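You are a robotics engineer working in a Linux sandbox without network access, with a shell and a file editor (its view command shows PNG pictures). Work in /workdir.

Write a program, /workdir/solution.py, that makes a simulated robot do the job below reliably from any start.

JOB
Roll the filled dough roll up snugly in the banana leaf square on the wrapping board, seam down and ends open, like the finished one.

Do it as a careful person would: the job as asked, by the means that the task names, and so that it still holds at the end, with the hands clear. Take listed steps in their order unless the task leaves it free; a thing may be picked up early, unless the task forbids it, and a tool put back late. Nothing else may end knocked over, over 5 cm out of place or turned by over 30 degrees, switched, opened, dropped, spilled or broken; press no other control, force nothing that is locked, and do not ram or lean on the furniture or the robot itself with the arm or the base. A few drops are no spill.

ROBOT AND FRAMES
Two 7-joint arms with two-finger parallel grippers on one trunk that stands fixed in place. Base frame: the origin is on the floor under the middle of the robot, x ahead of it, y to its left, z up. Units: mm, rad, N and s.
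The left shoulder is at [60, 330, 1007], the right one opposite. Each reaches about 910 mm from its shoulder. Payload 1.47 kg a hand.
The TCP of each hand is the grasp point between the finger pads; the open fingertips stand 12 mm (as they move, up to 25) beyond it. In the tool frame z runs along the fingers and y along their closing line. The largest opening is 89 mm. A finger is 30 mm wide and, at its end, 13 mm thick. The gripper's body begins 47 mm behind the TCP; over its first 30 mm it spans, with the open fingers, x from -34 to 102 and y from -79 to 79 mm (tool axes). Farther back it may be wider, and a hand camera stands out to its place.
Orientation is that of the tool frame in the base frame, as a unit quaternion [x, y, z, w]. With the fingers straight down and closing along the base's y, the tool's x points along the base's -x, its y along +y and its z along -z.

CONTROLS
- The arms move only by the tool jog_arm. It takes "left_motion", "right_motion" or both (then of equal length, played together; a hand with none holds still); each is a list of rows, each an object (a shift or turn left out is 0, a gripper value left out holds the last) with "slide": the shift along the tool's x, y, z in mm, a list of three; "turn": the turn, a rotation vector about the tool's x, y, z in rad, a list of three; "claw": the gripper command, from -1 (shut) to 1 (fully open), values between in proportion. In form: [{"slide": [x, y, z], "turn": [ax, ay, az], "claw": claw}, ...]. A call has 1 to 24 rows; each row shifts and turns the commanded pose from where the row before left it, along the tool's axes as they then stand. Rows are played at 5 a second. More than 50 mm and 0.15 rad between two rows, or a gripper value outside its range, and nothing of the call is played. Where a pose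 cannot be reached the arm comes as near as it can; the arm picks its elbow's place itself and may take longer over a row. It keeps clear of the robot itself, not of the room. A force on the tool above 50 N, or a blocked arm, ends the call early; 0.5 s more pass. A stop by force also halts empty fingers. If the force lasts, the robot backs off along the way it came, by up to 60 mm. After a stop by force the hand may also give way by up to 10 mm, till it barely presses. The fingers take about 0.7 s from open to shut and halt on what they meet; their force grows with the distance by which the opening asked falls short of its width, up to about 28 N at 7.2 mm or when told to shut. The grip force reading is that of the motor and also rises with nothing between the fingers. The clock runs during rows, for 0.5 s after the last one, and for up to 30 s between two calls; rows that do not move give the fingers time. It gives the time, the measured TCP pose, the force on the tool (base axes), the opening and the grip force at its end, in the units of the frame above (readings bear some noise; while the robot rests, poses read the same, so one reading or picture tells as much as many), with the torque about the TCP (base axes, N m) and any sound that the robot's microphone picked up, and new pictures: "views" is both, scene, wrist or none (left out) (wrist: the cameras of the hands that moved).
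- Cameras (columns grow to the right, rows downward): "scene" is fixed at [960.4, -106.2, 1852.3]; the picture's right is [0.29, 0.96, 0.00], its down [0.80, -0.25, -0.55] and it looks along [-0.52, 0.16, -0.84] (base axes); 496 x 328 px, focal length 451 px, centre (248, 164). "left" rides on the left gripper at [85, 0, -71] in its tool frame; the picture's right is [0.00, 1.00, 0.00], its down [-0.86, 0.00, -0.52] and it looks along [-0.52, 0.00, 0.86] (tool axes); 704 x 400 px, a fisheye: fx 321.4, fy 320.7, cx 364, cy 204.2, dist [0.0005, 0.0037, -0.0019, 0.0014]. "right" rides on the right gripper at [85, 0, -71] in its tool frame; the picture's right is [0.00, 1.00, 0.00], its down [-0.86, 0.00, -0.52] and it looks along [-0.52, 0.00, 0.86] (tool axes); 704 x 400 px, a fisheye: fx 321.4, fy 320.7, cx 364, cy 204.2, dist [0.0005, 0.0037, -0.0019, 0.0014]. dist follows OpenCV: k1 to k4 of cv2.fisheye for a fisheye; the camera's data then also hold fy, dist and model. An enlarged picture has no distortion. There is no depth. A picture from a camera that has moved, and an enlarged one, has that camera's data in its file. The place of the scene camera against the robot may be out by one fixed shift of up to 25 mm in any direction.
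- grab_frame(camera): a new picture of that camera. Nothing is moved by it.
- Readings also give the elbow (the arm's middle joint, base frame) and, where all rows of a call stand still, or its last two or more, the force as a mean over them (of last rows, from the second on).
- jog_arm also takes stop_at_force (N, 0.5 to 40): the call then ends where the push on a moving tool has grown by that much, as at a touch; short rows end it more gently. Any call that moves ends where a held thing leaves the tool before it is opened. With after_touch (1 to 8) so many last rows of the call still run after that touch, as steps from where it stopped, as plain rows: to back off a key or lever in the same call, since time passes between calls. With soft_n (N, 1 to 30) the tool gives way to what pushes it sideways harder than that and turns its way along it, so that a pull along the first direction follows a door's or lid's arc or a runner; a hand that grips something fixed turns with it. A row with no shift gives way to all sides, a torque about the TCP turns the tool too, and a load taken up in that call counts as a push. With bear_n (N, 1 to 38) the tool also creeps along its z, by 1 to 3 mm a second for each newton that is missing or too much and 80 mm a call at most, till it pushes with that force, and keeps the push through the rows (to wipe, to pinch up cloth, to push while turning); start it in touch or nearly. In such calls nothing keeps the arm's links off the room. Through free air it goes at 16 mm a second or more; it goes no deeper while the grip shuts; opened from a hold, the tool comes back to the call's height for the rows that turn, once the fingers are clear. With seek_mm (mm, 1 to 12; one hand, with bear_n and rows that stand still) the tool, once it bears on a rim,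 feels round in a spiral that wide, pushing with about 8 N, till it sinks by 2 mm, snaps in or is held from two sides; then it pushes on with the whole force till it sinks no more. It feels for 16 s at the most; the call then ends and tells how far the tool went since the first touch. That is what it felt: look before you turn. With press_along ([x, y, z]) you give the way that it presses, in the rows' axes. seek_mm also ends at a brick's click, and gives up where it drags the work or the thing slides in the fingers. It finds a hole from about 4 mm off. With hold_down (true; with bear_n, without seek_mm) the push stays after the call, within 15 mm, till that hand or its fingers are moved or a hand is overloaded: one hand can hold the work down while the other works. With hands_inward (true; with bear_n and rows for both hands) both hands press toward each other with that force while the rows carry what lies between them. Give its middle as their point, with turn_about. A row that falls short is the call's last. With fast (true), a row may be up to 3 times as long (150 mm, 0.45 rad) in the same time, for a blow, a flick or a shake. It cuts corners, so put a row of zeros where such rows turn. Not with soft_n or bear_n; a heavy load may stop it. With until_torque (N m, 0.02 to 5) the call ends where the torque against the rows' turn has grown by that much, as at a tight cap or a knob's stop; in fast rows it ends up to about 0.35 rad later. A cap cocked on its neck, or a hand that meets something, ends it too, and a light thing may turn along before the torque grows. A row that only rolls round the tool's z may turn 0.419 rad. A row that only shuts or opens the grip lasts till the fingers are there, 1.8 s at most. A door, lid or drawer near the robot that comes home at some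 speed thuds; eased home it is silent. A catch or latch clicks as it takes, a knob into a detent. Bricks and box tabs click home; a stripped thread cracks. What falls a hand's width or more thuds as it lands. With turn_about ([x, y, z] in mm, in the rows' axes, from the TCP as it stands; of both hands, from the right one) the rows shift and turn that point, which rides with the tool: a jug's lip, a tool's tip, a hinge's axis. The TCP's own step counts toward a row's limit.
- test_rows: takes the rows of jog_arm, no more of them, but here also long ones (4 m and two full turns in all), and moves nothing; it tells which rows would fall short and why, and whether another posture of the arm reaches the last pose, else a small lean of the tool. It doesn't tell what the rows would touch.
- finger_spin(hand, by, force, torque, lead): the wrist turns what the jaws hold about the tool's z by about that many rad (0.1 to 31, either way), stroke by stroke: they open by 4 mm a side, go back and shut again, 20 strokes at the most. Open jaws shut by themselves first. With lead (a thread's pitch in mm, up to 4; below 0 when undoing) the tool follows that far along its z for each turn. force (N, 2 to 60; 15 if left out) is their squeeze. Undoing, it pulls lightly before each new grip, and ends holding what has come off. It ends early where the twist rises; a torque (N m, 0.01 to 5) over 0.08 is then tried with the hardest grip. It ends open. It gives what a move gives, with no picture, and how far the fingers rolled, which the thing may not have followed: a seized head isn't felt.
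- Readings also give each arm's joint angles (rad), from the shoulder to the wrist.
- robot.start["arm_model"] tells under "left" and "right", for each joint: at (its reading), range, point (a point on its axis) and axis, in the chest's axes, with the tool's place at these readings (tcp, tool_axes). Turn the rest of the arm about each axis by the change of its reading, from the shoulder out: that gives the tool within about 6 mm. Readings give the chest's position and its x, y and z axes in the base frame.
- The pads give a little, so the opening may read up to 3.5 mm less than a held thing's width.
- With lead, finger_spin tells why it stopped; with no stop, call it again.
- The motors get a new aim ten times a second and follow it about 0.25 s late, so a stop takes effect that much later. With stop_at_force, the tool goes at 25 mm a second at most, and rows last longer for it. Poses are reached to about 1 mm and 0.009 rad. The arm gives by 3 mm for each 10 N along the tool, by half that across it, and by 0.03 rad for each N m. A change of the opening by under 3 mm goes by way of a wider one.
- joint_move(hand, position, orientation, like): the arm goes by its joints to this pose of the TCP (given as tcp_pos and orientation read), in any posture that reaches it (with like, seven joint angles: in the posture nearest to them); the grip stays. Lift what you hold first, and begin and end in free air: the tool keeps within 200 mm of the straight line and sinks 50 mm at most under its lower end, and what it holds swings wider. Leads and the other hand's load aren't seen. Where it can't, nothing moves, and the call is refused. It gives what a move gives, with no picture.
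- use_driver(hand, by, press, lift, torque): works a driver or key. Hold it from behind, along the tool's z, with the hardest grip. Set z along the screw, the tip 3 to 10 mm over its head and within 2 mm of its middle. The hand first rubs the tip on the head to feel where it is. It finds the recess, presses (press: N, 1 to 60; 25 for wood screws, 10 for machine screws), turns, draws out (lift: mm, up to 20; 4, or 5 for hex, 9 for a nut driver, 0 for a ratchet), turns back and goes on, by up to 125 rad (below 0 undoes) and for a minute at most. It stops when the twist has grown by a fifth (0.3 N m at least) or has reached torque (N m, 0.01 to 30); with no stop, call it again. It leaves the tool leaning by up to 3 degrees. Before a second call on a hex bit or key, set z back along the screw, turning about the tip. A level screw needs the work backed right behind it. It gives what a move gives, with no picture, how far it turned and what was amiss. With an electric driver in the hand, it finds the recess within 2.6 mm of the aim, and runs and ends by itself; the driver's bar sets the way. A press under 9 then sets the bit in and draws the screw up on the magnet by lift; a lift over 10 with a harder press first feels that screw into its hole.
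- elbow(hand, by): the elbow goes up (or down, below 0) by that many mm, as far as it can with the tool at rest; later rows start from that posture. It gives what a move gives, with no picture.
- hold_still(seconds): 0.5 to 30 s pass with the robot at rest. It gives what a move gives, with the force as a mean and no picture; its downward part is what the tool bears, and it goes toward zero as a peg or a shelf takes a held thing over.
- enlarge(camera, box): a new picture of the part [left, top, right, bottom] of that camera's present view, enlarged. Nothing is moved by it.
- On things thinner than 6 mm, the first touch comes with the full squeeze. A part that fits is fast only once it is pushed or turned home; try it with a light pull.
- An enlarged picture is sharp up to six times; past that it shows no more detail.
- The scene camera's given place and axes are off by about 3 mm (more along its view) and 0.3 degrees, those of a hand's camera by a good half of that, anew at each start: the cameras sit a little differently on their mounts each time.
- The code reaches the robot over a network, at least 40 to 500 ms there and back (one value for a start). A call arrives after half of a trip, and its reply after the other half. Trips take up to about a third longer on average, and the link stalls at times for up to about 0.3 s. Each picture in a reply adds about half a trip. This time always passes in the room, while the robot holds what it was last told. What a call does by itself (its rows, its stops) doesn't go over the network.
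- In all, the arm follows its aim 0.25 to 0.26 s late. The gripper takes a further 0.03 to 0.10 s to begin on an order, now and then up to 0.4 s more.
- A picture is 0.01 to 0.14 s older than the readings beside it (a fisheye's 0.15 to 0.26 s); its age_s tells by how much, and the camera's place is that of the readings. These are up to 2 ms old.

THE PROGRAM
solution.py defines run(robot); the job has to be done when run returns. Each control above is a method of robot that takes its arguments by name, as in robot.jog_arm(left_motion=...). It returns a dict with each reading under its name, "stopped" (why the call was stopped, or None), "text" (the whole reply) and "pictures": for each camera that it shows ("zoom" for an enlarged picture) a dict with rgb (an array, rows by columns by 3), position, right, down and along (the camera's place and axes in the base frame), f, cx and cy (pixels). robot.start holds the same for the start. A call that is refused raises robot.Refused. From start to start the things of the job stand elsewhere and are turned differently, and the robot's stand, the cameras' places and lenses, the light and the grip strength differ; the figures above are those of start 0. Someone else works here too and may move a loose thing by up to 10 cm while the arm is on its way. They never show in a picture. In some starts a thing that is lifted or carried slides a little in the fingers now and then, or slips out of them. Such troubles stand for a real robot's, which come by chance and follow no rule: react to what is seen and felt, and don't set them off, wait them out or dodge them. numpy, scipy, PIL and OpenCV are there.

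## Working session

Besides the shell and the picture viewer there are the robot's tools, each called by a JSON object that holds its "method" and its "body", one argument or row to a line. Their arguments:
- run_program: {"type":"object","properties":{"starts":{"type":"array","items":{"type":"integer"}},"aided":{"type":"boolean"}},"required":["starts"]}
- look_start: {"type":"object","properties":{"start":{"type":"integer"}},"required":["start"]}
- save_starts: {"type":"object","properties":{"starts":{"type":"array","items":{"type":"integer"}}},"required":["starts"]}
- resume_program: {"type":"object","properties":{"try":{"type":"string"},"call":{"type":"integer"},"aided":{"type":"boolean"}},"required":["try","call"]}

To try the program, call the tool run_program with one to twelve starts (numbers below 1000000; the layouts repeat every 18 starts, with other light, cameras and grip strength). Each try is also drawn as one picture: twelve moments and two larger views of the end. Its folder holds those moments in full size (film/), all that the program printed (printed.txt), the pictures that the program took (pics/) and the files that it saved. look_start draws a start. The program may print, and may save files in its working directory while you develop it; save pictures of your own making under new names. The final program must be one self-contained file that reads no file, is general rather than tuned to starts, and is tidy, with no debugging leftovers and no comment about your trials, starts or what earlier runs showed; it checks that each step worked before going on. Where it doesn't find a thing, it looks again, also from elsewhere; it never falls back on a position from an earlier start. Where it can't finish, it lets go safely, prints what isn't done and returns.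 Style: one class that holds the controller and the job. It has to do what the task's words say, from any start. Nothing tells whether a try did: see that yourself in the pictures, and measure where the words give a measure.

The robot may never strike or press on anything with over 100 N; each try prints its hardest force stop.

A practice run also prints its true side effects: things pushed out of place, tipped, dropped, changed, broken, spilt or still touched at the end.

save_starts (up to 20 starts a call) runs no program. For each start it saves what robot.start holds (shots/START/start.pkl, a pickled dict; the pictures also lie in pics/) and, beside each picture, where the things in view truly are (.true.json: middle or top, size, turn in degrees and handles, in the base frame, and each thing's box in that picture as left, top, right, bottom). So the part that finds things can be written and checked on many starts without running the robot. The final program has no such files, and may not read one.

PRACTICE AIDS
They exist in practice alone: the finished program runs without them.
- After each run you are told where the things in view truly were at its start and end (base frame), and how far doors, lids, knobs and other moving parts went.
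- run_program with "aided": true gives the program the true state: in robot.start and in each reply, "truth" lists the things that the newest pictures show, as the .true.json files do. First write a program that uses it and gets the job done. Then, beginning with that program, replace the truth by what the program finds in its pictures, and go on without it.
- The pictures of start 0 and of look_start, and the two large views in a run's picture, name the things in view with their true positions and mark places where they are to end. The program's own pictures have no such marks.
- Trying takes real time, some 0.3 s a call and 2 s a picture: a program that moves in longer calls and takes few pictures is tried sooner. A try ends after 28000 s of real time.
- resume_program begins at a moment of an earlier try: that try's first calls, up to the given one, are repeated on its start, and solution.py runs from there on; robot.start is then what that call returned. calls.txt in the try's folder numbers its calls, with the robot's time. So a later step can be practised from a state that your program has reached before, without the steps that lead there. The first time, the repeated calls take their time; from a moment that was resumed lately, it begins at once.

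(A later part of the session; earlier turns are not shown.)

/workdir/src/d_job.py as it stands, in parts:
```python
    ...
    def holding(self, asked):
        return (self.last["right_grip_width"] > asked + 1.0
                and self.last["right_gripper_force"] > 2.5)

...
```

```bash
cd /workdir; ls; ls src; cat src/a_head.py src/b_motion.py
```

```text
all_scene.png
e1.py
e10.py
e11.py
e12.py
e13.py
e14.py
e15.py
e16.py
e17.py
e18.py
e19.py
e2.py
e20.py
e21.py
e22.py
e23.py
e3.py
e4.py
e5.py
e6.py
e7.py
e8.py
e9.py
kin.py
lib.py
m.png
mont.py
ov.py
pics
reach.py
runs
shots
sm.py
solution.py
src
start0
strip.py
a_head.py
b_motion.py
d_job.py
x_aided.py
"""Rolls the filled dough roll up in the banana leaf square, seam down and ends open.

The work is described in the board's frame: u runs from the board's near edge away from
the robot, v along that edge to the left, z up from the board's top.

1. The dough is laid across the leaf, and the leaf is slid till it overhangs the near edge.
2. The short flap is scooped up and held against the dough, and both are turned half round.
3. The short flap is laid over the dough; the left hand keeps it down.
4. The long flap is scooped up, rolled over the short one and drawn tight.
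5. The roll is lifted a little and set down on the free end, which its weight then holds.
"""
import cv2
import numpy as np
from scipy import ndimage, optimize
from scipy.spatial.transform import Rotation

UP = np.array([0.0, 0.0, 1.0])
COUNTER_Z = 800.0
BOARD_Z = 818.0
BOARD_SIZE = (190.0, 260.0)
LEAF_SIZE = (150.0, 115.0)
DOUGH_SIZE = (26.0, 72.0, 17.0)
SHORT_FLAP = 59.0      # leaf between its near edge and the middle of the dough
OVERHANG = 20.0        # leaf beyond the board's edge, for a finger to get under
NEAR, MIDDLE, FAR = -1, 0, 1
LEFT_REST = np.array([330.0, 520.0, 1150.0])
LEFT_POSTURE = (0.2, 0.2, 0.25, 2.5, -0.5, -0.7, 1.7)


class Setback(Exception):
    """A step did not come out as it should."""


def unit(vector):
    return np.asarray(vector, float) / np.linalg.norm(vector)


def heading(angle):
    return np.array([np.cos(angle), np.sin(angle), 0.0])


def wrap(angle, period=2 * np.pi):
    return (angle + period / 2) % period - period / 2


def tool_axes(along, closing):
    """Orientation with the fingers pointing `along` and closing on the line `closing`."""
    z = unit(along)
    y = unit(closing - z * (closing @ z))
    return np.column_stack([np.cross(y, z), y, z])


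def tip_reach(width):
    """How far the fingertips stand beyond the TCP at this opening."""
    return np.sqrt(55.0 ** 2 - (width / 2 - 9.0) ** 2) - 29.0


class LeafRoller:
    def __init__(self, robot):
        self.robot = robot
        self.last = robot.start
        self.aim = {hand: self.pose(hand) for hand in ("left", "right")}
        self.rest_axes = self.aim["left"][1]
        self.spin = np.pi / 2          # heading of the right hand's closing line, unwrapped
        self.origin = None             # the board's frame
        self.yaw = None
        self.turned = False            # right hand half a turn round, camera on its right
        self.left_at_work = False

    # ------------------------------------------------------------------ moving

    def pose(self, hand):
        return (np.array(self.last[hand + "_tcp_pos"], float),
                Rotation.from_quat(self.last[hand + "_orientation"]).as_matrix())

    def move(self, hand, path, step=40.0, turn=0.14, wait=0, **options):
        """Goes through (position, axes, opening) poses; gives the reason of a stop, if any."""
        position, axes = self.aim[hand]
        rows = []
        for goal, goal_axes, width in path:
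            twist = Rotation.from_matrix(axes.T @ goal_axes).as_rotvec()
            count = int(max(1, np.ceil(np.linalg.norm(goal - position) / step),
                            np.ceil(np.linalg.norm(twist) / turn)))
            for _ in range(count):
                row = {"slide": (axes.T @ (goal - position) / count).tolist(),
                       "turn": (twist / count).tolist()}
                if width is not None:
                    row["claw"] = float(np.clip(width / 44.5 - 1, -1, 1))
                rows.append(row)
                axes = axes @ Rotation.from_rotvec(twist / count).as_matrix()
            position, axes = goal, goal_axes
        rows += [{"slide": [0, 0, 0]}] * wait
        self.aim[hand] = (position, axes)
        for first in range(0, len(rows), 24):
            self.last = self.robot.jog_arm(**{hand + "_motion": rows[first:first + 24]}, **options)
            if self.last["stopped"]:
                self.aim[hand] = self.pose(hand)
                return self.last["stopped"]
        if "bear_n" in options:
            self.aim[hand] = self.pose(hand)
        elif np.linalg.norm(self.pose(hand)[0] - position) > 12:
            self.aim[hand] = self.pose(hand)
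            return "out of reach"
        return None

    def go(self, hand, path, **options):
        """Like move, for a path that has to be played to its end."""
        stopped = self.move(hand, path, **options)
        if stopped:
            raise Setback("the %s hand was stopped: %s" % (hand, stopped))

    def settle(self, hand):
        """Takes out what is left between the aim and the measured pose."""
        goal = self.aim[hand] + (None,)
        self.go(hand, [goal], wait=1)
        self.aim[hand] = self.pose(hand)
        self.go(hand, [goal], wait=1)

    def swing(self, hand, goal, posture):
        position, axes, _ = goal
        self.last = self.robot.joint_move(
            hand=hand, position=position.tolist(), like=list(posture),
            orientation=Rotation.from_matrix(axes).as_quat().tolist())
        self.aim[hand] = (position, axes)
        if self.last["stopped"]:
            self.aim[hand] = self.pose(hand)
            raise Setback("the %s arm was stopped: %s" % (hand, self.last["stopped"]))

    def upright(self, tips, spin, width):
        """Right-hand path to fingers straight down, closing along the heading `spin`.

        The wrist can't turn round and round, so the way from the last heading is spelled out.
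        """
        start = self.aim["right"][0]
        goal = tips + UP * tip_reach(width)
        count = int(abs(spin - self.spin) / 1.2) + 1
        path = [(start + (goal - start) * share,
                 tool_axes(-UP, heading(self.spin + (spin - self.spin) * share)), width)
                for share in np.linspace(0, 1, count + 1)[1:]]
        self.spin = spin
        return path

    # ------------------------------------------------------------------ the board's frame

    def direction(self, u, v, z):
        return u * heading(self.yaw) + v * heading(self.yaw + np.pi / 2) + z * UP

    def point(self, u, v, z):
        return self.origin + self.direction(u, v, z)

    def local(self, point):
        offset = np.asarray(point, float) - self.origin
        return np.array([offset @ heading(self.yaw), offset @ heading(self.yaw + np.pi / 2),
                         offset[2]])

    def finger(self, side, u, z, lean, width, v=0.0):
        """Right-hand pose with the inner tip edge of one finger (or their middle) at u, v, z.

        The fingers close along u; a positive lean tilts the hand toward the robot, in degrees.
        """
        lean = np.radians(lean)
        along = self.direction(np.sin(lean), 0, -np.cos(lean))
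        across = self.direction(np.cos(lean), 0, np.sin(lean))
        position = self.point(u, v, z) - side * across * width / 2 - along * tip_reach(width)
        return position, tool_axes(along, -across if self.turned else across), width

    def stroke(self, side, points, v=0.0, pace=3.0):
        """Poses that lead a fingertip slowly through (u, z, lean, opening) points."""
        points = np.array(points, float)
        path = []
        for start, goal in zip(points, points[1:]):
            du, dz, dlean, dwidth = np.abs(goal - start)
            count = int(np.ceil(max(np.hypot(du, dz), dlean / 1.5, dwidth / 2, 0.1) / pace))
            path += [self.finger(side, *(start + (goal - start) * (i + 1) / count), v=v)
                     for i in range(count)]
        return path

    def left_finger(self, u, v, z):
        """Left-hand pose, shut and reaching in from the left, its lower tip edge at u, v, z."""
        slant = np.radians(60)
        along = self.direction(0, -np.sin(slant), -np.cos(slant))
        across = self.direction(0, -np.cos(slant), np.sin(slant))
        return self.point(u, v, z) + 7 * across - along * tip_reach(0), tool_axes(along, across), 0
```

```bash
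cd /workdir; cat src/d_job.py src/x_aided.py; ls runs | tail -5; cat runs/034_start0/printed.txt; cat runs/034_start0/calls.txt
```

```text
    # ------------------------------------------------------------------ laying out

    def holding(self, asked):
        return (self.last["right_grip_width"] > asked + 1.0
                and self.last["right_gripper_force"] > 2.5)

    def carry(self, path, asked, **options):
        """Moves with something in the right hand; tells whether it is still there."""
        for goal in path:
            for _ in range(3):
                stopped = self.move("right", [goal], **options)
                if not self.holding(asked):
                    return False
                if not stopped:
                    break
            else:
                raise Setback("the right hand was stopped: %s" % stopped)
        return True

    def nearest_spin(self, angle):
        """Of the two headings of a closing line, the one that suits the right wrist."""
        middle = self.yaw - np.radians(50)
        return middle + wrap(angle - middle, np.pi)

    def pick_dough(self):
        centre, angle = self.locate_dough()
        spin = self.nearest_spin(angle)
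        self.go("right", self.upright(centre + UP * 16, spin, 44), step=20, turn=0.3)
        self.settle("right")
        self.go("right", self.upright(centre - UP * 3, spin, 44), step=5)
        self.go("right", self.upright(centre - UP * 3, spin, 30)
                + self.upright(centre - UP * 3, spin, 22), wait=2)
        lifted = np.array([centre[0], centre[1], BOARD_Z + 40])
        return self.holding(22) and self.carry(self.upright(lifted, spin, 22), 22, step=15)

    def lay_dough(self):
        """Brings the dough to its place on the leaf; tells whether it got there in the hand."""
        for _ in range(3):
            edge, angle = self.leaf
            place = edge + SHORT_FLAP * heading(angle)
            if not self.carry(self.upright(place + UP * 40, angle, 22), 22, step=25):
                return False
            self.look_at_leaf()
            if np.linalg.norm(self.leaf[0] - edge) < 10:
                break
        edge, angle = self.leaf
        place = edge + SHORT_FLAP * heading(angle)
        if not self.carry(self.upright(place + UP * 16, angle, 22), 22, step=10):
            return False
        self.settle("right")
        self.move("right", self.upright(place + UP * 5.5, angle, 22), step=3, wait=1)
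        self.go("right", self.upright(place + UP * 5.5, angle, 36), wait=2)
        self.go("right", self.upright(place + UP * 45, angle, 36), step=15)
        return True

    def slide_leaf(self):
        """Two fingertips draw the leaf square to the board and out over its near edge."""
        edge, angle = self.leaf
        reach = SHORT_FLAP + 40
        start = edge + reach * heading(angle)
        goal = self.point(reach - OVERHANG, np.clip(self.local(edge)[1], -15, 15), 0)
        self.go("right", self.upright(start + UP * 45, angle - np.pi / 2, 60), step=30, turn=0.3)
        self.go("right", self.upright(start + UP * 6, self.spin, 60), step=15)
        self.settle("right")
        if not self.move("right", self.upright(start - UP * 5, self.spin, 60), step=1,
                         stop_at_force=2):
            raise Setback("the fingertips did not find the board")
        goal[2] = self.aim["right"][0][2] - tip_reach(60)
        self.go("right", self.upright(goal, self.yaw - np.pi / 2, 60), step=4, turn=0.05, wait=1,
                bear_n=2.5)
        self.go("right", self.upright(goal + UP * 45, self.spin, 60), step=10)

    def lay_out(self):
        """Ends with the dough across the overhanging leaf; gives the dough's u."""
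        for _ in range(12):
            dough = self.survey()
            edge, angle = self.leaf
            if dough is not None:
                offset = dough[0] - edge
                flap, aside = offset @ heading(angle), offset @ heading(angle + np.pi / 2)
                skew = np.degrees(wrap(dough[1] - angle, np.pi))
            if dough is None or abs(flap - SHORT_FLAP) > 1.5 or abs(aside) > 4 or abs(skew) > 3:
                if not (self.pick_dough() and self.lay_dough()):
                    print("The dough is not in the hand; looking for it again.")
                    position, axes = self.aim["right"]
                    self.go("right", [(position + UP * 50, axes, 44)], step=20)
            elif (abs(self.local(edge)[0] + OVERHANG) > 3 or abs(self.local(edge)[1]) > 30
                  or abs(angle - self.yaw) > np.radians(1.5)):
                self.slide_leaf()
            else:
                self.origin = self.point(0, self.local(dough[0])[1], 0)
                return self.local(dough[0])[0]
        raise Setback("the dough and the leaf could not be laid out")

    # ------------------------------------------------------------------ rolling

    def scoop(self, width, v=0.0):
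        """Puts the near finger under the overhanging flap and lifts it over the board's edge."""
        self.go("right", [self.finger(NEAR, -35, 60, 20, width, v),
                          self.finger(NEAR, -33, 10, 55, width, v),
                          self.finger(NEAR, -31, -8.5, 55, width, v)], step=20)
        self.settle("right")
        self.go("right", self.stroke(NEAR, [(-31, -8.5, 55, width), (-6, -8.5, 55, width),
                                            (-4, 3, 55, width)], v))

    def half_turn(self, u, z, width):
        """Path that turns the right hand round on the spot, one way or back."""
        self.turned = not self.turned
        return self.upright(self.point(u, 0, z), self.yaw - np.pi * self.turned, width)

    def raise_short_flap(self, c):
        """Holds the short flap against the dough and turns both; gives the dough's new u."""
        self.scoop(70)
        self.go("right", self.stroke(NEAR, [
            (-4, 3, 55, 70), (c - 35, 9, 55, 70), (c - 28, 8, 25, 60), (c - 24, 2.5, 0, 46),
            (c - 13.5, 3.5, 0, 27), (c - 11, 3.5, 0, 22)]), wait=1)
        if not self.holding(22):
            raise Setback("the fingers missed the dough")
        self.note("clamped")
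        goal = LEAF_SIZE[0] - SHORT_FLAP - OVERHANG
        held = (self.carry([self.finger(MIDDLE, c, 6, 0, 22),
                            self.finger(MIDDLE, goal - 20, 6, 0, 22)], 22, step=8)
                and self.carry(self.half_turn(goal - 20, 6, 22), 22, turn=0.27)
                and self.carry([self.finger(MIDDLE, goal, 6, 0, 22)], 22, step=6))
        if not held:
            raise Setback("the dough slipped from the fingers")
        self.move("right", [self.finger(MIDDLE, goal, 3.5, 0, 22)], wait=1)
        self.note("turned")
        return goal

    def fold_short_flap(self, c):
        """Lays the short flap over the dough and leaves the left hand keeping it there."""
        self.go("right", self.stroke(FAR, [
            (c + 11, 3.5, 0, 22), (c + 15, 4.5, 0, 40), (c + 16, 6, 0, 70), (c + 17, 19, 0, 70),
            (c + 12, 24, 0, 70), (c + 2, 23, 0, 70), (c - 5, 20.5, 0, 70)]))
        self.note("folded")
        self.bring_left(c + 10)
        self.go("left", [self.left_finger(c + 10, 38, 40)], step=15)
        self.settle("left")
        self.go("left", [self.left_finger(c + 10, 38, 19)], step=4, wait=1)
        self.go("right", [self.finger(FAR, c - 5, 60, 0, 70)], step=10)
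        self.note("kept")

    def roll_long_flap(self, c):
        """Rolls the long flap over the short one and draws it tight."""
        v = -10
        self.scoop(80, v)
        self.go("right", self.stroke(NEAR, [
            (-4, 3, 55, 80), (c - 50, 8, 55, 80), (c - 40, 22, 45, 80), (c - 27, 30, 30, 80),
            (c - 16, 32, 20, 80), (c - 8, 30, 20, 80)], v))
        self.note("over")
        self.go("left", [self.left_finger(c + 22, 42, 26), self.left_finger(c + 40, 90, 45)],
                step=8)
        self.note("let")
        self.go("right", self.stroke(NEAR, [
            (c - 8, 30, 20, 80), (c - 4, 23, 10, 80), (c - 1, 18.7, 5, 80),
            (c + 9, 18.3, 5, 80)], v, pace=2.0), wait=1)
        self.note("tight")

    def grip_roll(self, c):
        """The left hand pins the long flap while the right takes the roll by its sides."""
        v = -10
        self.go("left", [self.left_finger(c + 2, 70, 60), self.left_finger(c + 2, 17, 36)], step=15)
        self.settle("left")
        self.go("left", [self.left_finger(c + 2, 17, 20)], step=4, wait=1)
        self.go("left", [self.aim["left"] + (None,)], wait=8, bear_n=1.0, hold_down=True,
                press_along=(self.aim["left"][1].T @ -UP).tolist())
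        self.note("pinned")
        self.go("right", [self.finger(NEAR, c + 9, 40, 5, 80, v),
                          self.finger(FAR, c + 22, 40, 0, 50, v)], step=10)
        self.settle("right")
        self.note("lifted")
        self.go("right", self.stroke(FAR, [
            (c + 22, 40, 0, 50), (c + 22, 17, 0, 50), (c + 19, 10, 0, 50), (c + 16, 5.5, 0, 46),
            (c + 15, 5.5, 0, 31), (c + 13, 5.5, 0, 24)], v), wait=1)
        if not self.holding(24):
            raise Setback("the fingers missed the roll")
        self.go("left", [self.left_finger(c + 2, 22, 28), self.left_finger(c + 2, 90, 50)], step=8)
        self.rest_left()
        self.note("gripped")
        self.origin = self.point(0, v, 0)

    def set_on_seam(self, c):
        """Lifts the roll till its free end hangs, and lays it down on that end."""
        held = (self.carry([self.finger(MIDDLE, c + 1, 20, 0, 24),
                            self.finger(MIDDLE, c + 15, 38, 0, 24)], 24, step=6)
                and self.carry(self.half_turn(c + 15, 38, 24), 24, turn=0.27)
                and self.carry([self.finger(NEAR, c + 25, 30, 35, 24)], 24, step=6, turn=0.1))
        if not held:
            raise Setback("the roll slipped from the fingers")
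        self.settle("right")
        self.note("hanging")
        self.move("right", self.stroke(NEAR, [
            (c + 25, 30, 35, 24), (c + 25, 20, 35, 24), (c + 15, 13, 25, 24)]), wait=1)
        self.note("trailing")
        self.move("right", self.stroke(NEAR, [(c + 15, 13, 25, 24),
            (c + 2, 8.5, 0, 24), (c - 10, 7.5, 0, 24), (c - 12, 5.5, 0, 24)]), wait=1)
        self.note("down")
        self.go("right", [self.finger(MIDDLE, c, 5.5, 0, 30), self.finger(MIDDLE, c, 5.5, 0, 46)],
                wait=3)
        self.go("right", [self.finger(MIDDLE, c, 70, 0, 46)], step=8)
        self.note("end")

    def bring_left(self, u):
        self.go("left", [self.aim["left"] + (0,)])
        self.swing("left", self.left_finger(u, 130, 100), LEFT_POSTURE)
        self.left_at_work = True

    def rest_left(self):
        if self.left_at_work:
            u = self.local(self.aim["left"][0])[0]
            self.go("left", [self.left_finger(u, 130, 100)], step=20)
            self.swing("left", (LEFT_REST, self.rest_axes, 0), self.rest_posture)
            self.left_at_work = False

    def work(self):
        self.go("left", [(LEFT_REST, self.rest_axes, None)])
        self.rest_posture = self.last["left_joint angles"]
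        self.find_board()
        c = self.lay_out()
        c = self.raise_short_flap(c)
        self.fold_short_flap(c)
        self.roll_long_flap(c)
        self.grip_roll(c)
        self.set_on_seam(c)


import pickle
from PIL import Image
class Dev(LeafRoller):
    k=0; side=False
    def truth(self,cam='right',tag=None):
        r=self.robot.grab_frame(camera=cam); T={t['name']:t for t in r.get('truth') or []}
        self.pic=r['pictures'][cam]
        if tag:
            pickle.dump(dict(pic=self.pic,truth=T,origin=self.origin,yaw=self.yaw,tcp=self.pose('right'),w=self.last['right_grip_width']),open('k%02d_%s.pkl'%(self.k,tag),'wb')); self.k+=1
        return T
    def setboard(self,b):
        a=wrap(np.radians(b['yaw'])+np.pi/2-0.4,np.pi)+0.4; self.yaw=a; self.origin=np.array([*b['centre'][:2],818.])-95*heading(a)
    def setleaf(self,t):
        c=np.array(t['corners'],float); e=max([c[1]-c[0]+c[2]-c[3],c[2]-c[1]+c[3]-c[0]],key=np.linalg.norm); a=self.yaw+wrap(np.arctan2(e[1],e[0])-self.yaw,np.pi)
        m=c.mean(0); m[2]=818; self.leaf=(m-75*heading(a),a)
    def find_board(self):
        T={t['name']:t for t in self.robot.start['truth']}; self.T0=T
        c=np.array(T['banana leaf square']['corners'],float); e=max([c[1]-c[0],c[2]-c[1]],key=np.linalg.norm); self.yaw=wrap(np.arctan2(e[1],e[0])-0.4,np.pi)+0.4
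        self.setleaf(T['banana leaf square']); self.dough=np.array(T['filled dough roll']['centre'])
    def look_at_leaf(self):
        self.setleaf(self.truth(tag='carry')['banana leaf square'])
    def survey(self):
        edge,a=self.leaf
        self.turned=False
        self.go('right',self.upright(edge+60*heading(a)+UP*100,self.yaw,89),turn=.3,wait=2)
        T=self.truth(tag='survey'); self.setboard(T['wrapping board']); self.setleaf(T['banana leaf square'])
        d=T.get('filled dough roll')
        if d: self.dough=np.array(d['centre'])
        if d and d['centre'][2]>822:
            print('survey leaf',self.local(self.leaf[0]).round(1),round(np.degrees(self.leaf[1]-self.yaw),1),'dough',self.local(d['centre']).round(1),round(np.degrees(wrap(np.radians(d['yaw']+90)-self.yaw,np.pi))))
            return np.array(d['centre']),np.radians(d['yaw']+90)
    def locate_dough(self):
        spin=self.spin
        for i in range(2):
            self.go('right',self.upright(np.array([*self.dough[:2],818+70.]),spin,70),turn=.3,wait=2)
            d=self.truth(tag='dough')['filled dough roll']; self.dough=np.array(d['centre']); spin=self.nearest_spin(np.radians(d['yaw']+90))
        return self.dough,np.radians(d['yaw']+90)
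    def note(self,tag):
        T=self.truth(tag=tag); t=T.get('banana leaf square'); d=T.get('filled dough roll'); s='%-8s t%3d '%(tag,self.last['clock'])
        if t: s+=' '.join('(%.0f %.0f %.0f)'%tuple(p) for p in sorted([self.local(c) for c in t['corners']],key=lambda p:(p[1]>0,p[0])))+' top %d'%(t['top_z']-818)
        if d: s+=' | D %s yaw %d tilt %d'%(self.local(d['centre']).round(1),np.degrees(wrap(np.radians(d['yaw']+90)-self.yaw,np.pi)).round(),d['tilt'])
        B=np.column_stack([heading(self.yaw),heading(self.yaw+np.pi/2),UP])
        print(s,'| w',self.last['right_grip_width'],'Fr',(B.T@self.last['right_ft_force']).round(1),'Fl',(B.T@self.last['left_ft_force']).round(1),flush=True)
        if self.side and tag in('hanging','trailing','down','end'): self.snap(tag)
    def rest_left(self):
        u=self.local(self.aim['left'][0])[0]
        self.go("left", [self.left_finger(u, 130, 100)], step=20)
        R=tool_axes(self.direction(0,-np.cos(.6),-np.sin(.6)),self.direction(1,0,0)); p=self.point(85,290,30)-R@np.array([85,0,-71.])
        try:
            self.swing('left',(p+UP*100,R,0),(0.134,-0.492,0.185,2.883,-1.185,-0.487,-2.215)); self.go('left',[(p,R,89)],step=25,wait=3); self.side=True
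            self.eye=self.robot.grab_frame(camera='left')['pictures']['left']; self.snap('gripped')
        except Exception as e: print('no side view',e)
    def snap(self,tag,u=85,z=22,rad=55):
        cam=self.eye; d=self.point(u,0,z)-cam['position']; x,y,zz=d@cam['right'],d@cam['down'],d@cam['along']; r=np.hypot(x,y)+1e-9; t=np.arctan2(r,zz)
        px,py=cam['cx']+cam['f']*t*x/r,cam['cy']+cam['f']*t*y/r; R=rad*cam['f']/np.linalg.norm(d)
        pic=self.robot.enlarge(camera='left',box=[int(px-R),int(py-.7*R),int(px+R),int(py+.7*R)])['pictures']['zoom']
        Image.fromarray(np.ascontiguousarray(pic['rgb'][::-1,::-1])).save('s%02d_%s.png'%(self.k,tag))
def run(robot):
    d=Dev(robot)
    try: d.work()
    except Setback as e: print('SETBACK',e); d.note('fail')
031_start17
032_start17
033_start17
034_start0
034_start8
The dough is not in the hand; looking for it again.
survey leaf [17.9  1.4  0. ] -0.8 dough [82.3  9.9  9. ] -4
The dough is not in the hand; looking for it again.
survey leaf [18.2  0.4  0. ] 0.0 dough [83.7  8.5  9. ] 0
survey leaf [18.1  0.   0. ] 0.1 dough [77.3  0.7  9. ] 1
Traceback (most recent call last):
  File "solution.py", line 471, in run
    try: d.work()
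         ~~~~~~^^
  File "solution.py", line 404, in work
    c = self.lay_out()
  File "solution.py", line 273, in lay_out
    self.slide_leaf()
    ~~~~~~~~~~~~~~~^^
  File "solution.py", line 246, in slide_leaf
    self.go("right", self.upright(start + UP * 45, angle - np.pi / 2, 60), step=30, turn=0.3)
    ~~~~~~~^^^^^^^^^^^^^^^^^^^^^^^^^^^^^^^^^^^^^^^^^^^^^^^^^^^^^^^^^^^^^^^^^^^^^^^^^^^^^^^^^^
  File "solution.py", line 108, in go
    stopped = self.move(hand, path, **options)
  File "solution.py", line 95, in move
    self.last = self.robot.jog_arm(**{hand + "_motion": rows[first:first + 24]}, **options)
                ~~~~~~~~~~~~~~~~~~^^^^^^^^^^^^^^^^^^^^^^^^^^^^^^^^^^^^^^^^^^^^^^^^^^^^^^^^^
Refused: row 1 steps farther than a row can; nothing moved
1 2.3 s jog_arm
2 5.0 s jog_arm
3 5.3 s grab_frame
4 8.1 s jog_arm
5 8.4 s grab_frame
6 10.8 s jog_arm
7 11.0 s grab_frame
8 12.5 s jog_arm
9 13.6 s jog_arm
10 14.8 s jog_arm
11 16.4 s jog_arm
12 18.2 s jog_arm
13 19.8 s jog_arm
14 21.9 s jog_arm
15 24.3 s jog_arm
16 25.7 s jog_arm
17 27.1 s jog_arm
18 27.3 s grab_frame
19 28.8 s jog_arm
20 29.0 s grab_frame
21 30.4 s jog_arm
22 30.7 s grab_frame
23 32.1 s jog_arm
24 33.3 s jog_arm
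25 34.5 s jog_arm
26 36.0 s jog_arm
27 37.5 s jog_arm
28 39.3 s jog_arm
29 40.8 s jog_arm
30 42.2 s jog_arm
31 42.4 s grab_frame
32 43.9 s jog_arm
33 44.1 s grab_frame
34 45.6 s jog_arm
35 45.8 s grab_frame
36 47.3 s jog_arm
37 48.5 s jog_arm
38 49.6 s jog_arm
39 51.2 s jog_arm
40 52.9 s jog_arm
41 54.3 s jog_arm
42 55.2 s jog_arm
43 55.5 s grab_frame
44 57.0 s jog_arm
45 58.1 s jog_arm
46 59.3 s jog_arm
47 61.0 s jog_arm
48 62.6 s jog_arm
49 63.9 s jog_arm
50 65.5 s jog_arm
51 65.7 s grab_frame
```

```bash
cd /workdir; ls runs/034_start0 runs/034_start0/film runs/034_start0/pics; cat runs/034_start8/printed.txt | head -5; cat sm.py
```

```text
runs/034_start0:
calls.txt
film
film.png
k00_survey.pkl
k01_dough.pkl
k02_dough.pkl
k03_survey.pkl
k04_dough.pkl
k05_dough.pkl
k06_survey.pkl
k07_dough.pkl
k08_dough.pkl
k09_carry.pkl
k10_survey.pkl
pics
printed.txt
solution.py

runs/034_start0/film:
00_0s.png
01_5s.png
02_11s.png
03_17s.png
04_22s.png
05_27s.png
06_39s.png
07_46s.png
08_51s.png
09_57s.png
10_63s.png
11_66s.png

runs/034_start0/pics:
000_left.json
000_left.png
000_right.json
000_right.png
000_scene.json
000_scene.png
004_right.json
004_right.png
006_right.json
006_right.png
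009_right.json
009_right.png
023_right.json
023_right.png
025_right.json
025_right.png
027_right.json
027_right.png
038_right.json
038_right.png
040_right.json
040_right.png
043_right.json
043_right.png
052_right.json
052_right.png
062_right.json
062_right.png
Traceback (most recent call last):
import sys,glob,os
from PIL import Image,ImageDraw
# strip montage of the snaps of the newest (or named) run
run=sys.argv[1] if len(sys.argv)>1 and sys.argv[1]!='-' else sorted(glob.glob('/workdir/runs/*'))[-1]
pat=sys.argv[2] if len(sys.argv)>2 else 's[0-9]*.png'
cols=int(sys.argv[3]) if len(sys.argv)>3 else 4
w=int(sys.argv[4]) if len(sys.argv)>4 else 400
if os.path.exists("/workdir/m.png"): os.remove("/workdir/m.png")
fs=sorted(glob.glob(run+'/'+pat)); ims=[]
for f in fs:
    i=Image.open(f).convert('RGB')
    if abs(i.width-i.height)<3: i=i.crop((0,int(i.height*.15),i.width,int(i.height*.75)))
    i=i.resize((w,int(i.height*w/i.width)),Image.LANCZOS); ImageDraw.Draw(i).text((3,3),os.path.basename(f)[:-4],fill=(255,0,255)); ims.append(i)
h=max(i.height for i in ims); rows=(len(ims)+cols-1)//cols
M=Image.new('RGB',(w*cols,h*rows))
for k,i in enumerate(ims): M.paste(i,((k%cols)*w,(k//cols)*h))
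M.save('/workdir/m.png'); print(run,len(ims))
```

View /workdir/runs/034_start0/film.png

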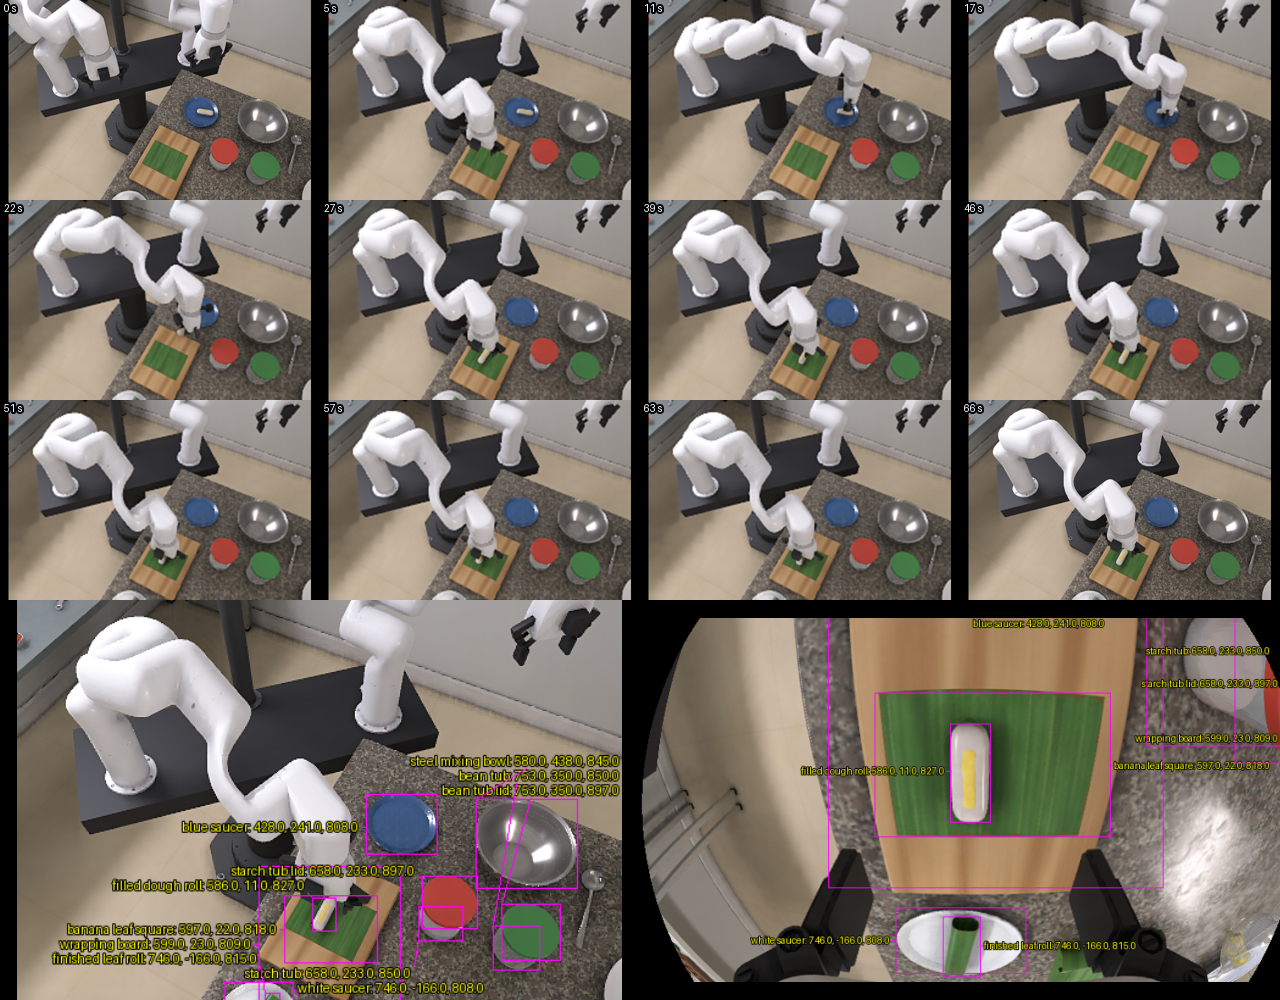

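```bash
cd /workdir; python3 -c "
import pickle,glob
for f in sorted(glob.glob('runs/034_start0/k*.pkl')):
    d=pickle.load(open(f,'rb')); print(f[-16:],d['w'],d['tcp'][0].round(1),d['truth'].get('filled dough roll',{}).get('centre'),d['truth'].get('filled dough roll',{}).get('yaw'))
"; python3 sm.py runs/034_start0 'pics/0*_right.png' 3 520
```

```text
0/k00_survey.pkl 88.8 [583.9   8.1 933.5] [439.0, 258.0, 813.0] -118.0
t0/k01_dough.pkl 70.0 [435.9 258.4 908.6] [439.0, 258.0, 813.0] -118.0
t0/k02_dough.pkl 70.0 [437.9 258.4 908. ] [439.0, 258.0, 813.0] -118.0
0/k03_survey.pkl 88.7 [589.3  11.2 931.3] [583.0, 21.0, 827.0] -49.0
t0/k04_dough.pkl 70.0 [587.9  23.4 905.6] [583.0, 21.0, 827.0] -49.0
t0/k05_dough.pkl 70.0 [587.7  23.4 906.1] [583.0, 21.0, 827.0] -49.0
0/k06_survey.pkl 88.9 [586.7  10.  931.2] [585.0, 21.0, 827.0] -45.0
t0/k07_dough.pkl 69.4 [584.5  19.6 908. ] [585.0, 21.0, 827.0] -45.0
t0/k08_dough.pkl 69.4 [584.6  19.6 908.3] [585.0, 21.0, 827.0] -45.0
t0/k09_carry.pkl 25.4 [585.5   9.7 882.4] [585.0, 11.0, 861.0] -45.0
0/k10_survey.pkl 88.8 [588.5  10.2 931.4] [586.0, 11.0, 827.0] -44.0
runs/034_start0 12
```

```bash
cd /workdir; python3 - <<'E'
import re
p='src/b_motion.py'; s=open(p).read()
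s=s.replace('''            count = int(max(1, np.ceil(np.linalg.norm(goal - position) / step),
                            np.ceil(np.linalg.norm(twist) / turn)))''','''            count = int(max(1, np.ceil(np.linalg.norm(goal - position) / step),
                            np.ceil(np.linalg.norm(twist) / turn)))''')
open(p,'w').write(s)
p='src/d_job.py'; s=open(p).read()
s=s.replace(', turn=0.3)',')').replace(', turn=0.27)',')')
open(p,'w').write(s)
p='src/x_aided.py'; s=open(p).read()
s=s.replace(',turn=.3','')
s=s.replace('''    def setboard(''','''    def holding(self,asked):
        h=super().holding(asked)
        print('   hold?',h,asked,self.last['right_grip_width'],self.last['right_gripper_force'],self.last['stopped'],'t',self.last['clock'])
        return h
    def setboard(''')
open(p,'w').write(s)
E
cat > build.sh <<'E'
#!/bin/sh
cd /workdir; cat src/a_head.py src/b_motion.py src/d_job.py src/x_aided.py > solution.py; python3 -m py_compile solution.py
E
chmod +x build.sh; ./build.sh
```

```text
(no output)
```

{"method": "run_program", "body": {
  "starts": [0,8],
  "aided": true
}}

```text
start 0: the program ran to its end; ended at 191 s after 106 calls; force stops 0; side effects: none; picture: runs/035_start0/film.png
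truly, at the start (base frame, mm): banana leaf square middle [597.0, 21.0, 818.0]; filled dough roll middle [439.0, 258.0, 813.0], turned -118.0 degrees; blue saucer middle [428.0, 241.0, 808.0], turned 124.0 degrees; starch tub lid middle [658.0, 233.0, 897.0], turned 135.0 degrees; starch tub middle [658.0, 233.0, 850.0], turned 135.0 degrees; steel mixing bowl middle [580.0, 438.0, 845.0], turned 135.0 degrees; wrapping board middle [599.0, 23.0, 809.0], turned -45.0 degrees; bean tub lid middle [753.0, 350.0, 897.0], turned 135.0 degrees
truly, at the end (base frame, mm): banana leaf square middle [584.0, -14.0, 826.0]; filled dough roll middle [598.0, -6.0, 827.0], turned -44.0 degrees; wrapping board middle [599.0, 23.0, 809.0], turned -45.0 degrees; blue saucer middle [428.0, 241.0, 808.0], turned 124.0 degrees; starch tub lid middle [658.0, 233.0, 897.0], turned 135.0 degrees; starch tub middle [658.0, 233.0, 850.0], turned 135.0 degrees; finished leaf roll middle [746.0, -166.0, 815.0], turned -53.0 degrees; white saucer middle [746.0, -166.0, 808.0], turned 135.0 degrees; steel mixing bowl middle [580.0, 438.0, 845.0], turned 135.0 degrees; bean tub lid middle [753.0, 350.0, 897.0], turned 135.0 degrees; bean tub middle [753.0, 350.0, 850.0], turned 135.0 degrees
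 ] yaw 1 tilt 4 | w 25.5 Fr [-0.8 -0.4 -0.1] Fl [ 0.6  0.6 -0.7]
   hold? True 22 25.5 11.4 None t 70.8
   hold? True 22 25.5 10.7 None t 71.9
   hold? True 22 25.2 9.8 None t 74.3
   hold? True 22 25.2 10.2 None t 76.7
   hold? True 22 25.2 10.0 None t 79.0
   hold? True 22 25.2 9.9 None t 80.5
turned   t 81 (-24 -59 -3) (87 -60 46) (-24 55 -3) (85 55 30) top 49 | D [70.3  2.1 11. ] yaw 2 tilt 4 | w 25.2 Fr [0.1 0.4 0. ] Fl [0.3 0.1 0.4]
folded   t 87 (-26 -59 -3) (82 -60 10) (-24 57 -3) (81 55 5) top 30 | D [68.1  1.4  9. ] yaw 1 tilt 10 | w 69.9 Fr [-0.3 -0.   0.1] Fl [ 0.6 -0.3 -0.4]
kept     t104 (-26 -59 -3) (82 -59 11) (-24 57 -3) (82 56 8) top 42 | D [68.1  1.4  9. ] yaw 1 tilt 9 | w 69.9 Fr [-0.1 -0.9 -0.6] Fl [0.1 0.1 0.3]
over     t120 (51 -59 10) (99 -57 59) (48 55 17) (84 55 6) top 69 | D [68.8  2.1  9. ] yaw 2 tilt 9 | w 80.1 Fr [ 0.6  0.  -0.1] Fl [ 0.7 -0.6  0.3]
let      t123 (47 -59 14) (122 -59 18) (46 56 15) (119 55 23) top 29 | D [68.8  2.1  9. ] yaw 1 tilt 9 | w 80.1 Fr [-0.1 -0.3  1.6] Fl [-0.4  0.5  0.5]
tight    t127 (56 -60 8) (128 -59 1) (51 55 12) (125 57 8) top 18 | D [73.1  2.1  9. ] yaw 2 tilt 6 | w 80.1 Fr [ 0.3  0.  -0.2] Fl [0.  0.  0.1]
pinned   t136 (56 -60 8) (128 -59 3) (50 55 10) (125 56 10) top 18 | D [73.1  2.1  9. ] yaw 2 tilt 5 | w 80.1 Fr [ 0.9 -0.2  0.5] Fl [-0.1 -0.1  0.5]
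lifted   t141 (55 -59 9) (128 -59 4) (50 56 10) (125 56 9) top 19 | D [73.1  2.1  9. ] yaw 2 tilt 4 | w 50.0 Fr [-0.5  0.2  0.8] Fl [-1.4 -0.   1. ]
   hold? True 24 26.7 10.3 None t 147.4
gripped  t159 (59 -60 9) (128 -57 0) (51 54 14) (124 57 0) top 25 | D [71.   1.4  9. ] yaw 1 tilt 3 | w 26.4 Fr [0.4 0.1 0.1] Fl [ 0.9 -0.1  0.4]
   hold? True 24 26.4 8.5 None t 162.7
   hold? True 24 26.4 9.2 None t 164.2
   hold? True 24 25.8 8.1 None t 166.7
   hold? True 24 25.8 8.8 None t 169.0
   hold? True 24 25.8 8.3 None t 171.3
   hold? True 24 26.0 9.3 None t 173.4
hanging  t175 (70 -61 0) (123 -61 53) (74 54 0) (113 52 37) top 57 | D [104.2 -10.5  40. ] yaw 2 tilt 30 | w 26.0 Fr [1.7 0.3 0.1] Fl [-0.5 -0.2  0. ]
trailing t179 (50 -61 0) (118 -61 31) (51 54 0) (106 52 22) top 36 | D [96.4 -9.8 21. ] yaw 2 tilt 23 | w 26.0 Fr [-0.4 -0.1  0.4] Fl [-0.6  0.6  0.2]
down     t184 (17 -62 0) (96 -60 10) (15 53 0) (84 54 7) top 25 | D [73.1 -9.1 10. ] yaw 1 tilt 5 | w 26.0 Fr [-1.1  0.4  0.1] Fl [-0.1  0.4  0.4]
end      t189 (19 -62 10) (96 -60 10) (15 53 2) (88 54 7) top 24 | D [73.8 -8.4  9. ] yaw 1 tilt 0 | w 45.7 Fr [0.7 0.  0.2] Fl [0.8 0.4 0.3]

start 8: the program ran to its end; ended at 144 s after 79 calls; force stops 0; side effects: leaf square is still touched; picture: runs/035_start8/film.png
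truly, at the start (base frame, mm): banana leaf square middle [445.0, -141.0, 818.0]; filled dough roll middle [481.0, 163.0, 813.0], turned -176.0 degrees; wrapping board middle [448.0, -142.0, 809.0], turned -94.0 degrees; blue saucer middle [494.0, 120.0, 808.0], turned 111.0 degrees; finished leaf roll middle [410.0, -395.0, 815.0], turned -98.0 degrees; white saucer middle [410.0, -395.0, 808.0], turned 90.0 degrees; starch tub lid middle [630.0, -50.0, 897.0], turned 90.0 degrees; starch tub middle [630.0, -50.0, 850.0], turned 90.0 degrees
truly, at the end (base frame, mm): banana leaf square middle [395.0, -139.0, 825.0]; filled dough roll middle [422.0, -138.0, 827.0], turned 85.0 degrees; wrapping board middle [448.0, -142.0, 809.0], turned -94.0 degrees; starch tub middle [630.0, -50.0, 850.0], turned 90.0 degrees; starch tub lid middle [630.0, -50.0, 897.0], turned 90.0 degrees; blue saucer middle [495.0, 114.0, 808.0], turned 111.0 degrees; finished leaf roll middle [410.0, -395.0, 815.0], turned -98.0 degrees; white saucer middle [410.0, -395.0, 808.0], turned 90.0 degrees; bean tub middle [780.0, -35.0, 850.0], turned 90.0 degrees; bean tub lid middle [780.0, -35.0, 897.0], turned 90.0 degrees; steel mixing bowl middle [720.0, 150.0, 845.0], turned 90.0 degrees
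   hold? True 22 24.5 7.8 None t 22.8
   hold? True 22 24.5 7.7 None t 24.4
   hold? True 22 24.5 7.8 None t 26.9
   hold? True 22 24.5 7.6 None t 29.2
   hold? True 22 24.5 7.8 None t 31.3
survey leaf [16.7  1.   0. ] -0.4 dough [71.8  1.4  9. ] 2
   hold? True 22 25.3 10.3 None t 53.0
   hold? True 22 25.3 10.4 None t 54.5
   hold? True 22 25.3 9.7 None t 55.6
   hold? True 22 25.3 10.4 None t 57.7
survey leaf [16.2  0.5  0. ] -0.0 dough [76.  -0.3  9. ] 0
survey leaf [-20.5   2.    0. ] -0.0 dough [39.8  1.2  9. ] 0
   hold? True 22 25.3 7.5 None t 103.8
clamped  t103 (24 -56 30) (130 -58 0) (26 59 49) (132 57 0) top 49 | D [40.8  0.1  9. ] yaw 0 tilt 16 | w 25.3 Fr [ 0.5 -0.2  3. ] Fl [-0.   0.5  0.5]
   hold? True 22 24.8 6.5 None t 105.5
   hold? True 22 24.8 7.2 None t 106.8
   hold? True 22 24.8 7.0 None t 109.3
   hold? True 22 24.8 7.1 None t 111.8
   hold? True 22 24.8 6.7 None t 114.3
   hold? True 22 24.8 7.1 None t 116.0
turned   t117 (-19 -60 -1) (85 -60 18) (-20 54 -1) (87 54 31) top 50 | D [70.8  1.2  9. ] yaw 0 tilt 17 | w 24.8 Fr [ 0.3 -0.7  3.7] Fl [ 0.1 -0.4 -0.5]
folded   t123 (-21 -59 -1) (82 -60 7) (-20 56 -1) (84 55 7) top 32 | D [68.8  1.   9. ] yaw -1 tilt 6 | w 69.5 Fr [0.8 0.4 0. ] Fl [ 0.9 -0.8  0.1]
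kept     t140 (-21 -59 -1) (81 -60 7) (-20 56 -1) (85 55 4) top 38 | D [68.8  1.   9. ] yaw -1 tilt 7 | w 69.5 Fr [0.3 0.6 0.1] Fl [0.3 0.1 0. ]
SETBACK the right hand was stopped: out of reach
fail     t143 (-21 -59 -1) (82 -60 7) (-20 56 -1) (85 55 4) top 40 | D [68.8  1.   9. ] yaw -1 tilt 7 | w 79.5 Fr [ 0.  -0.2  0. ] Fl [-0.3 -0.4  0.2]
```

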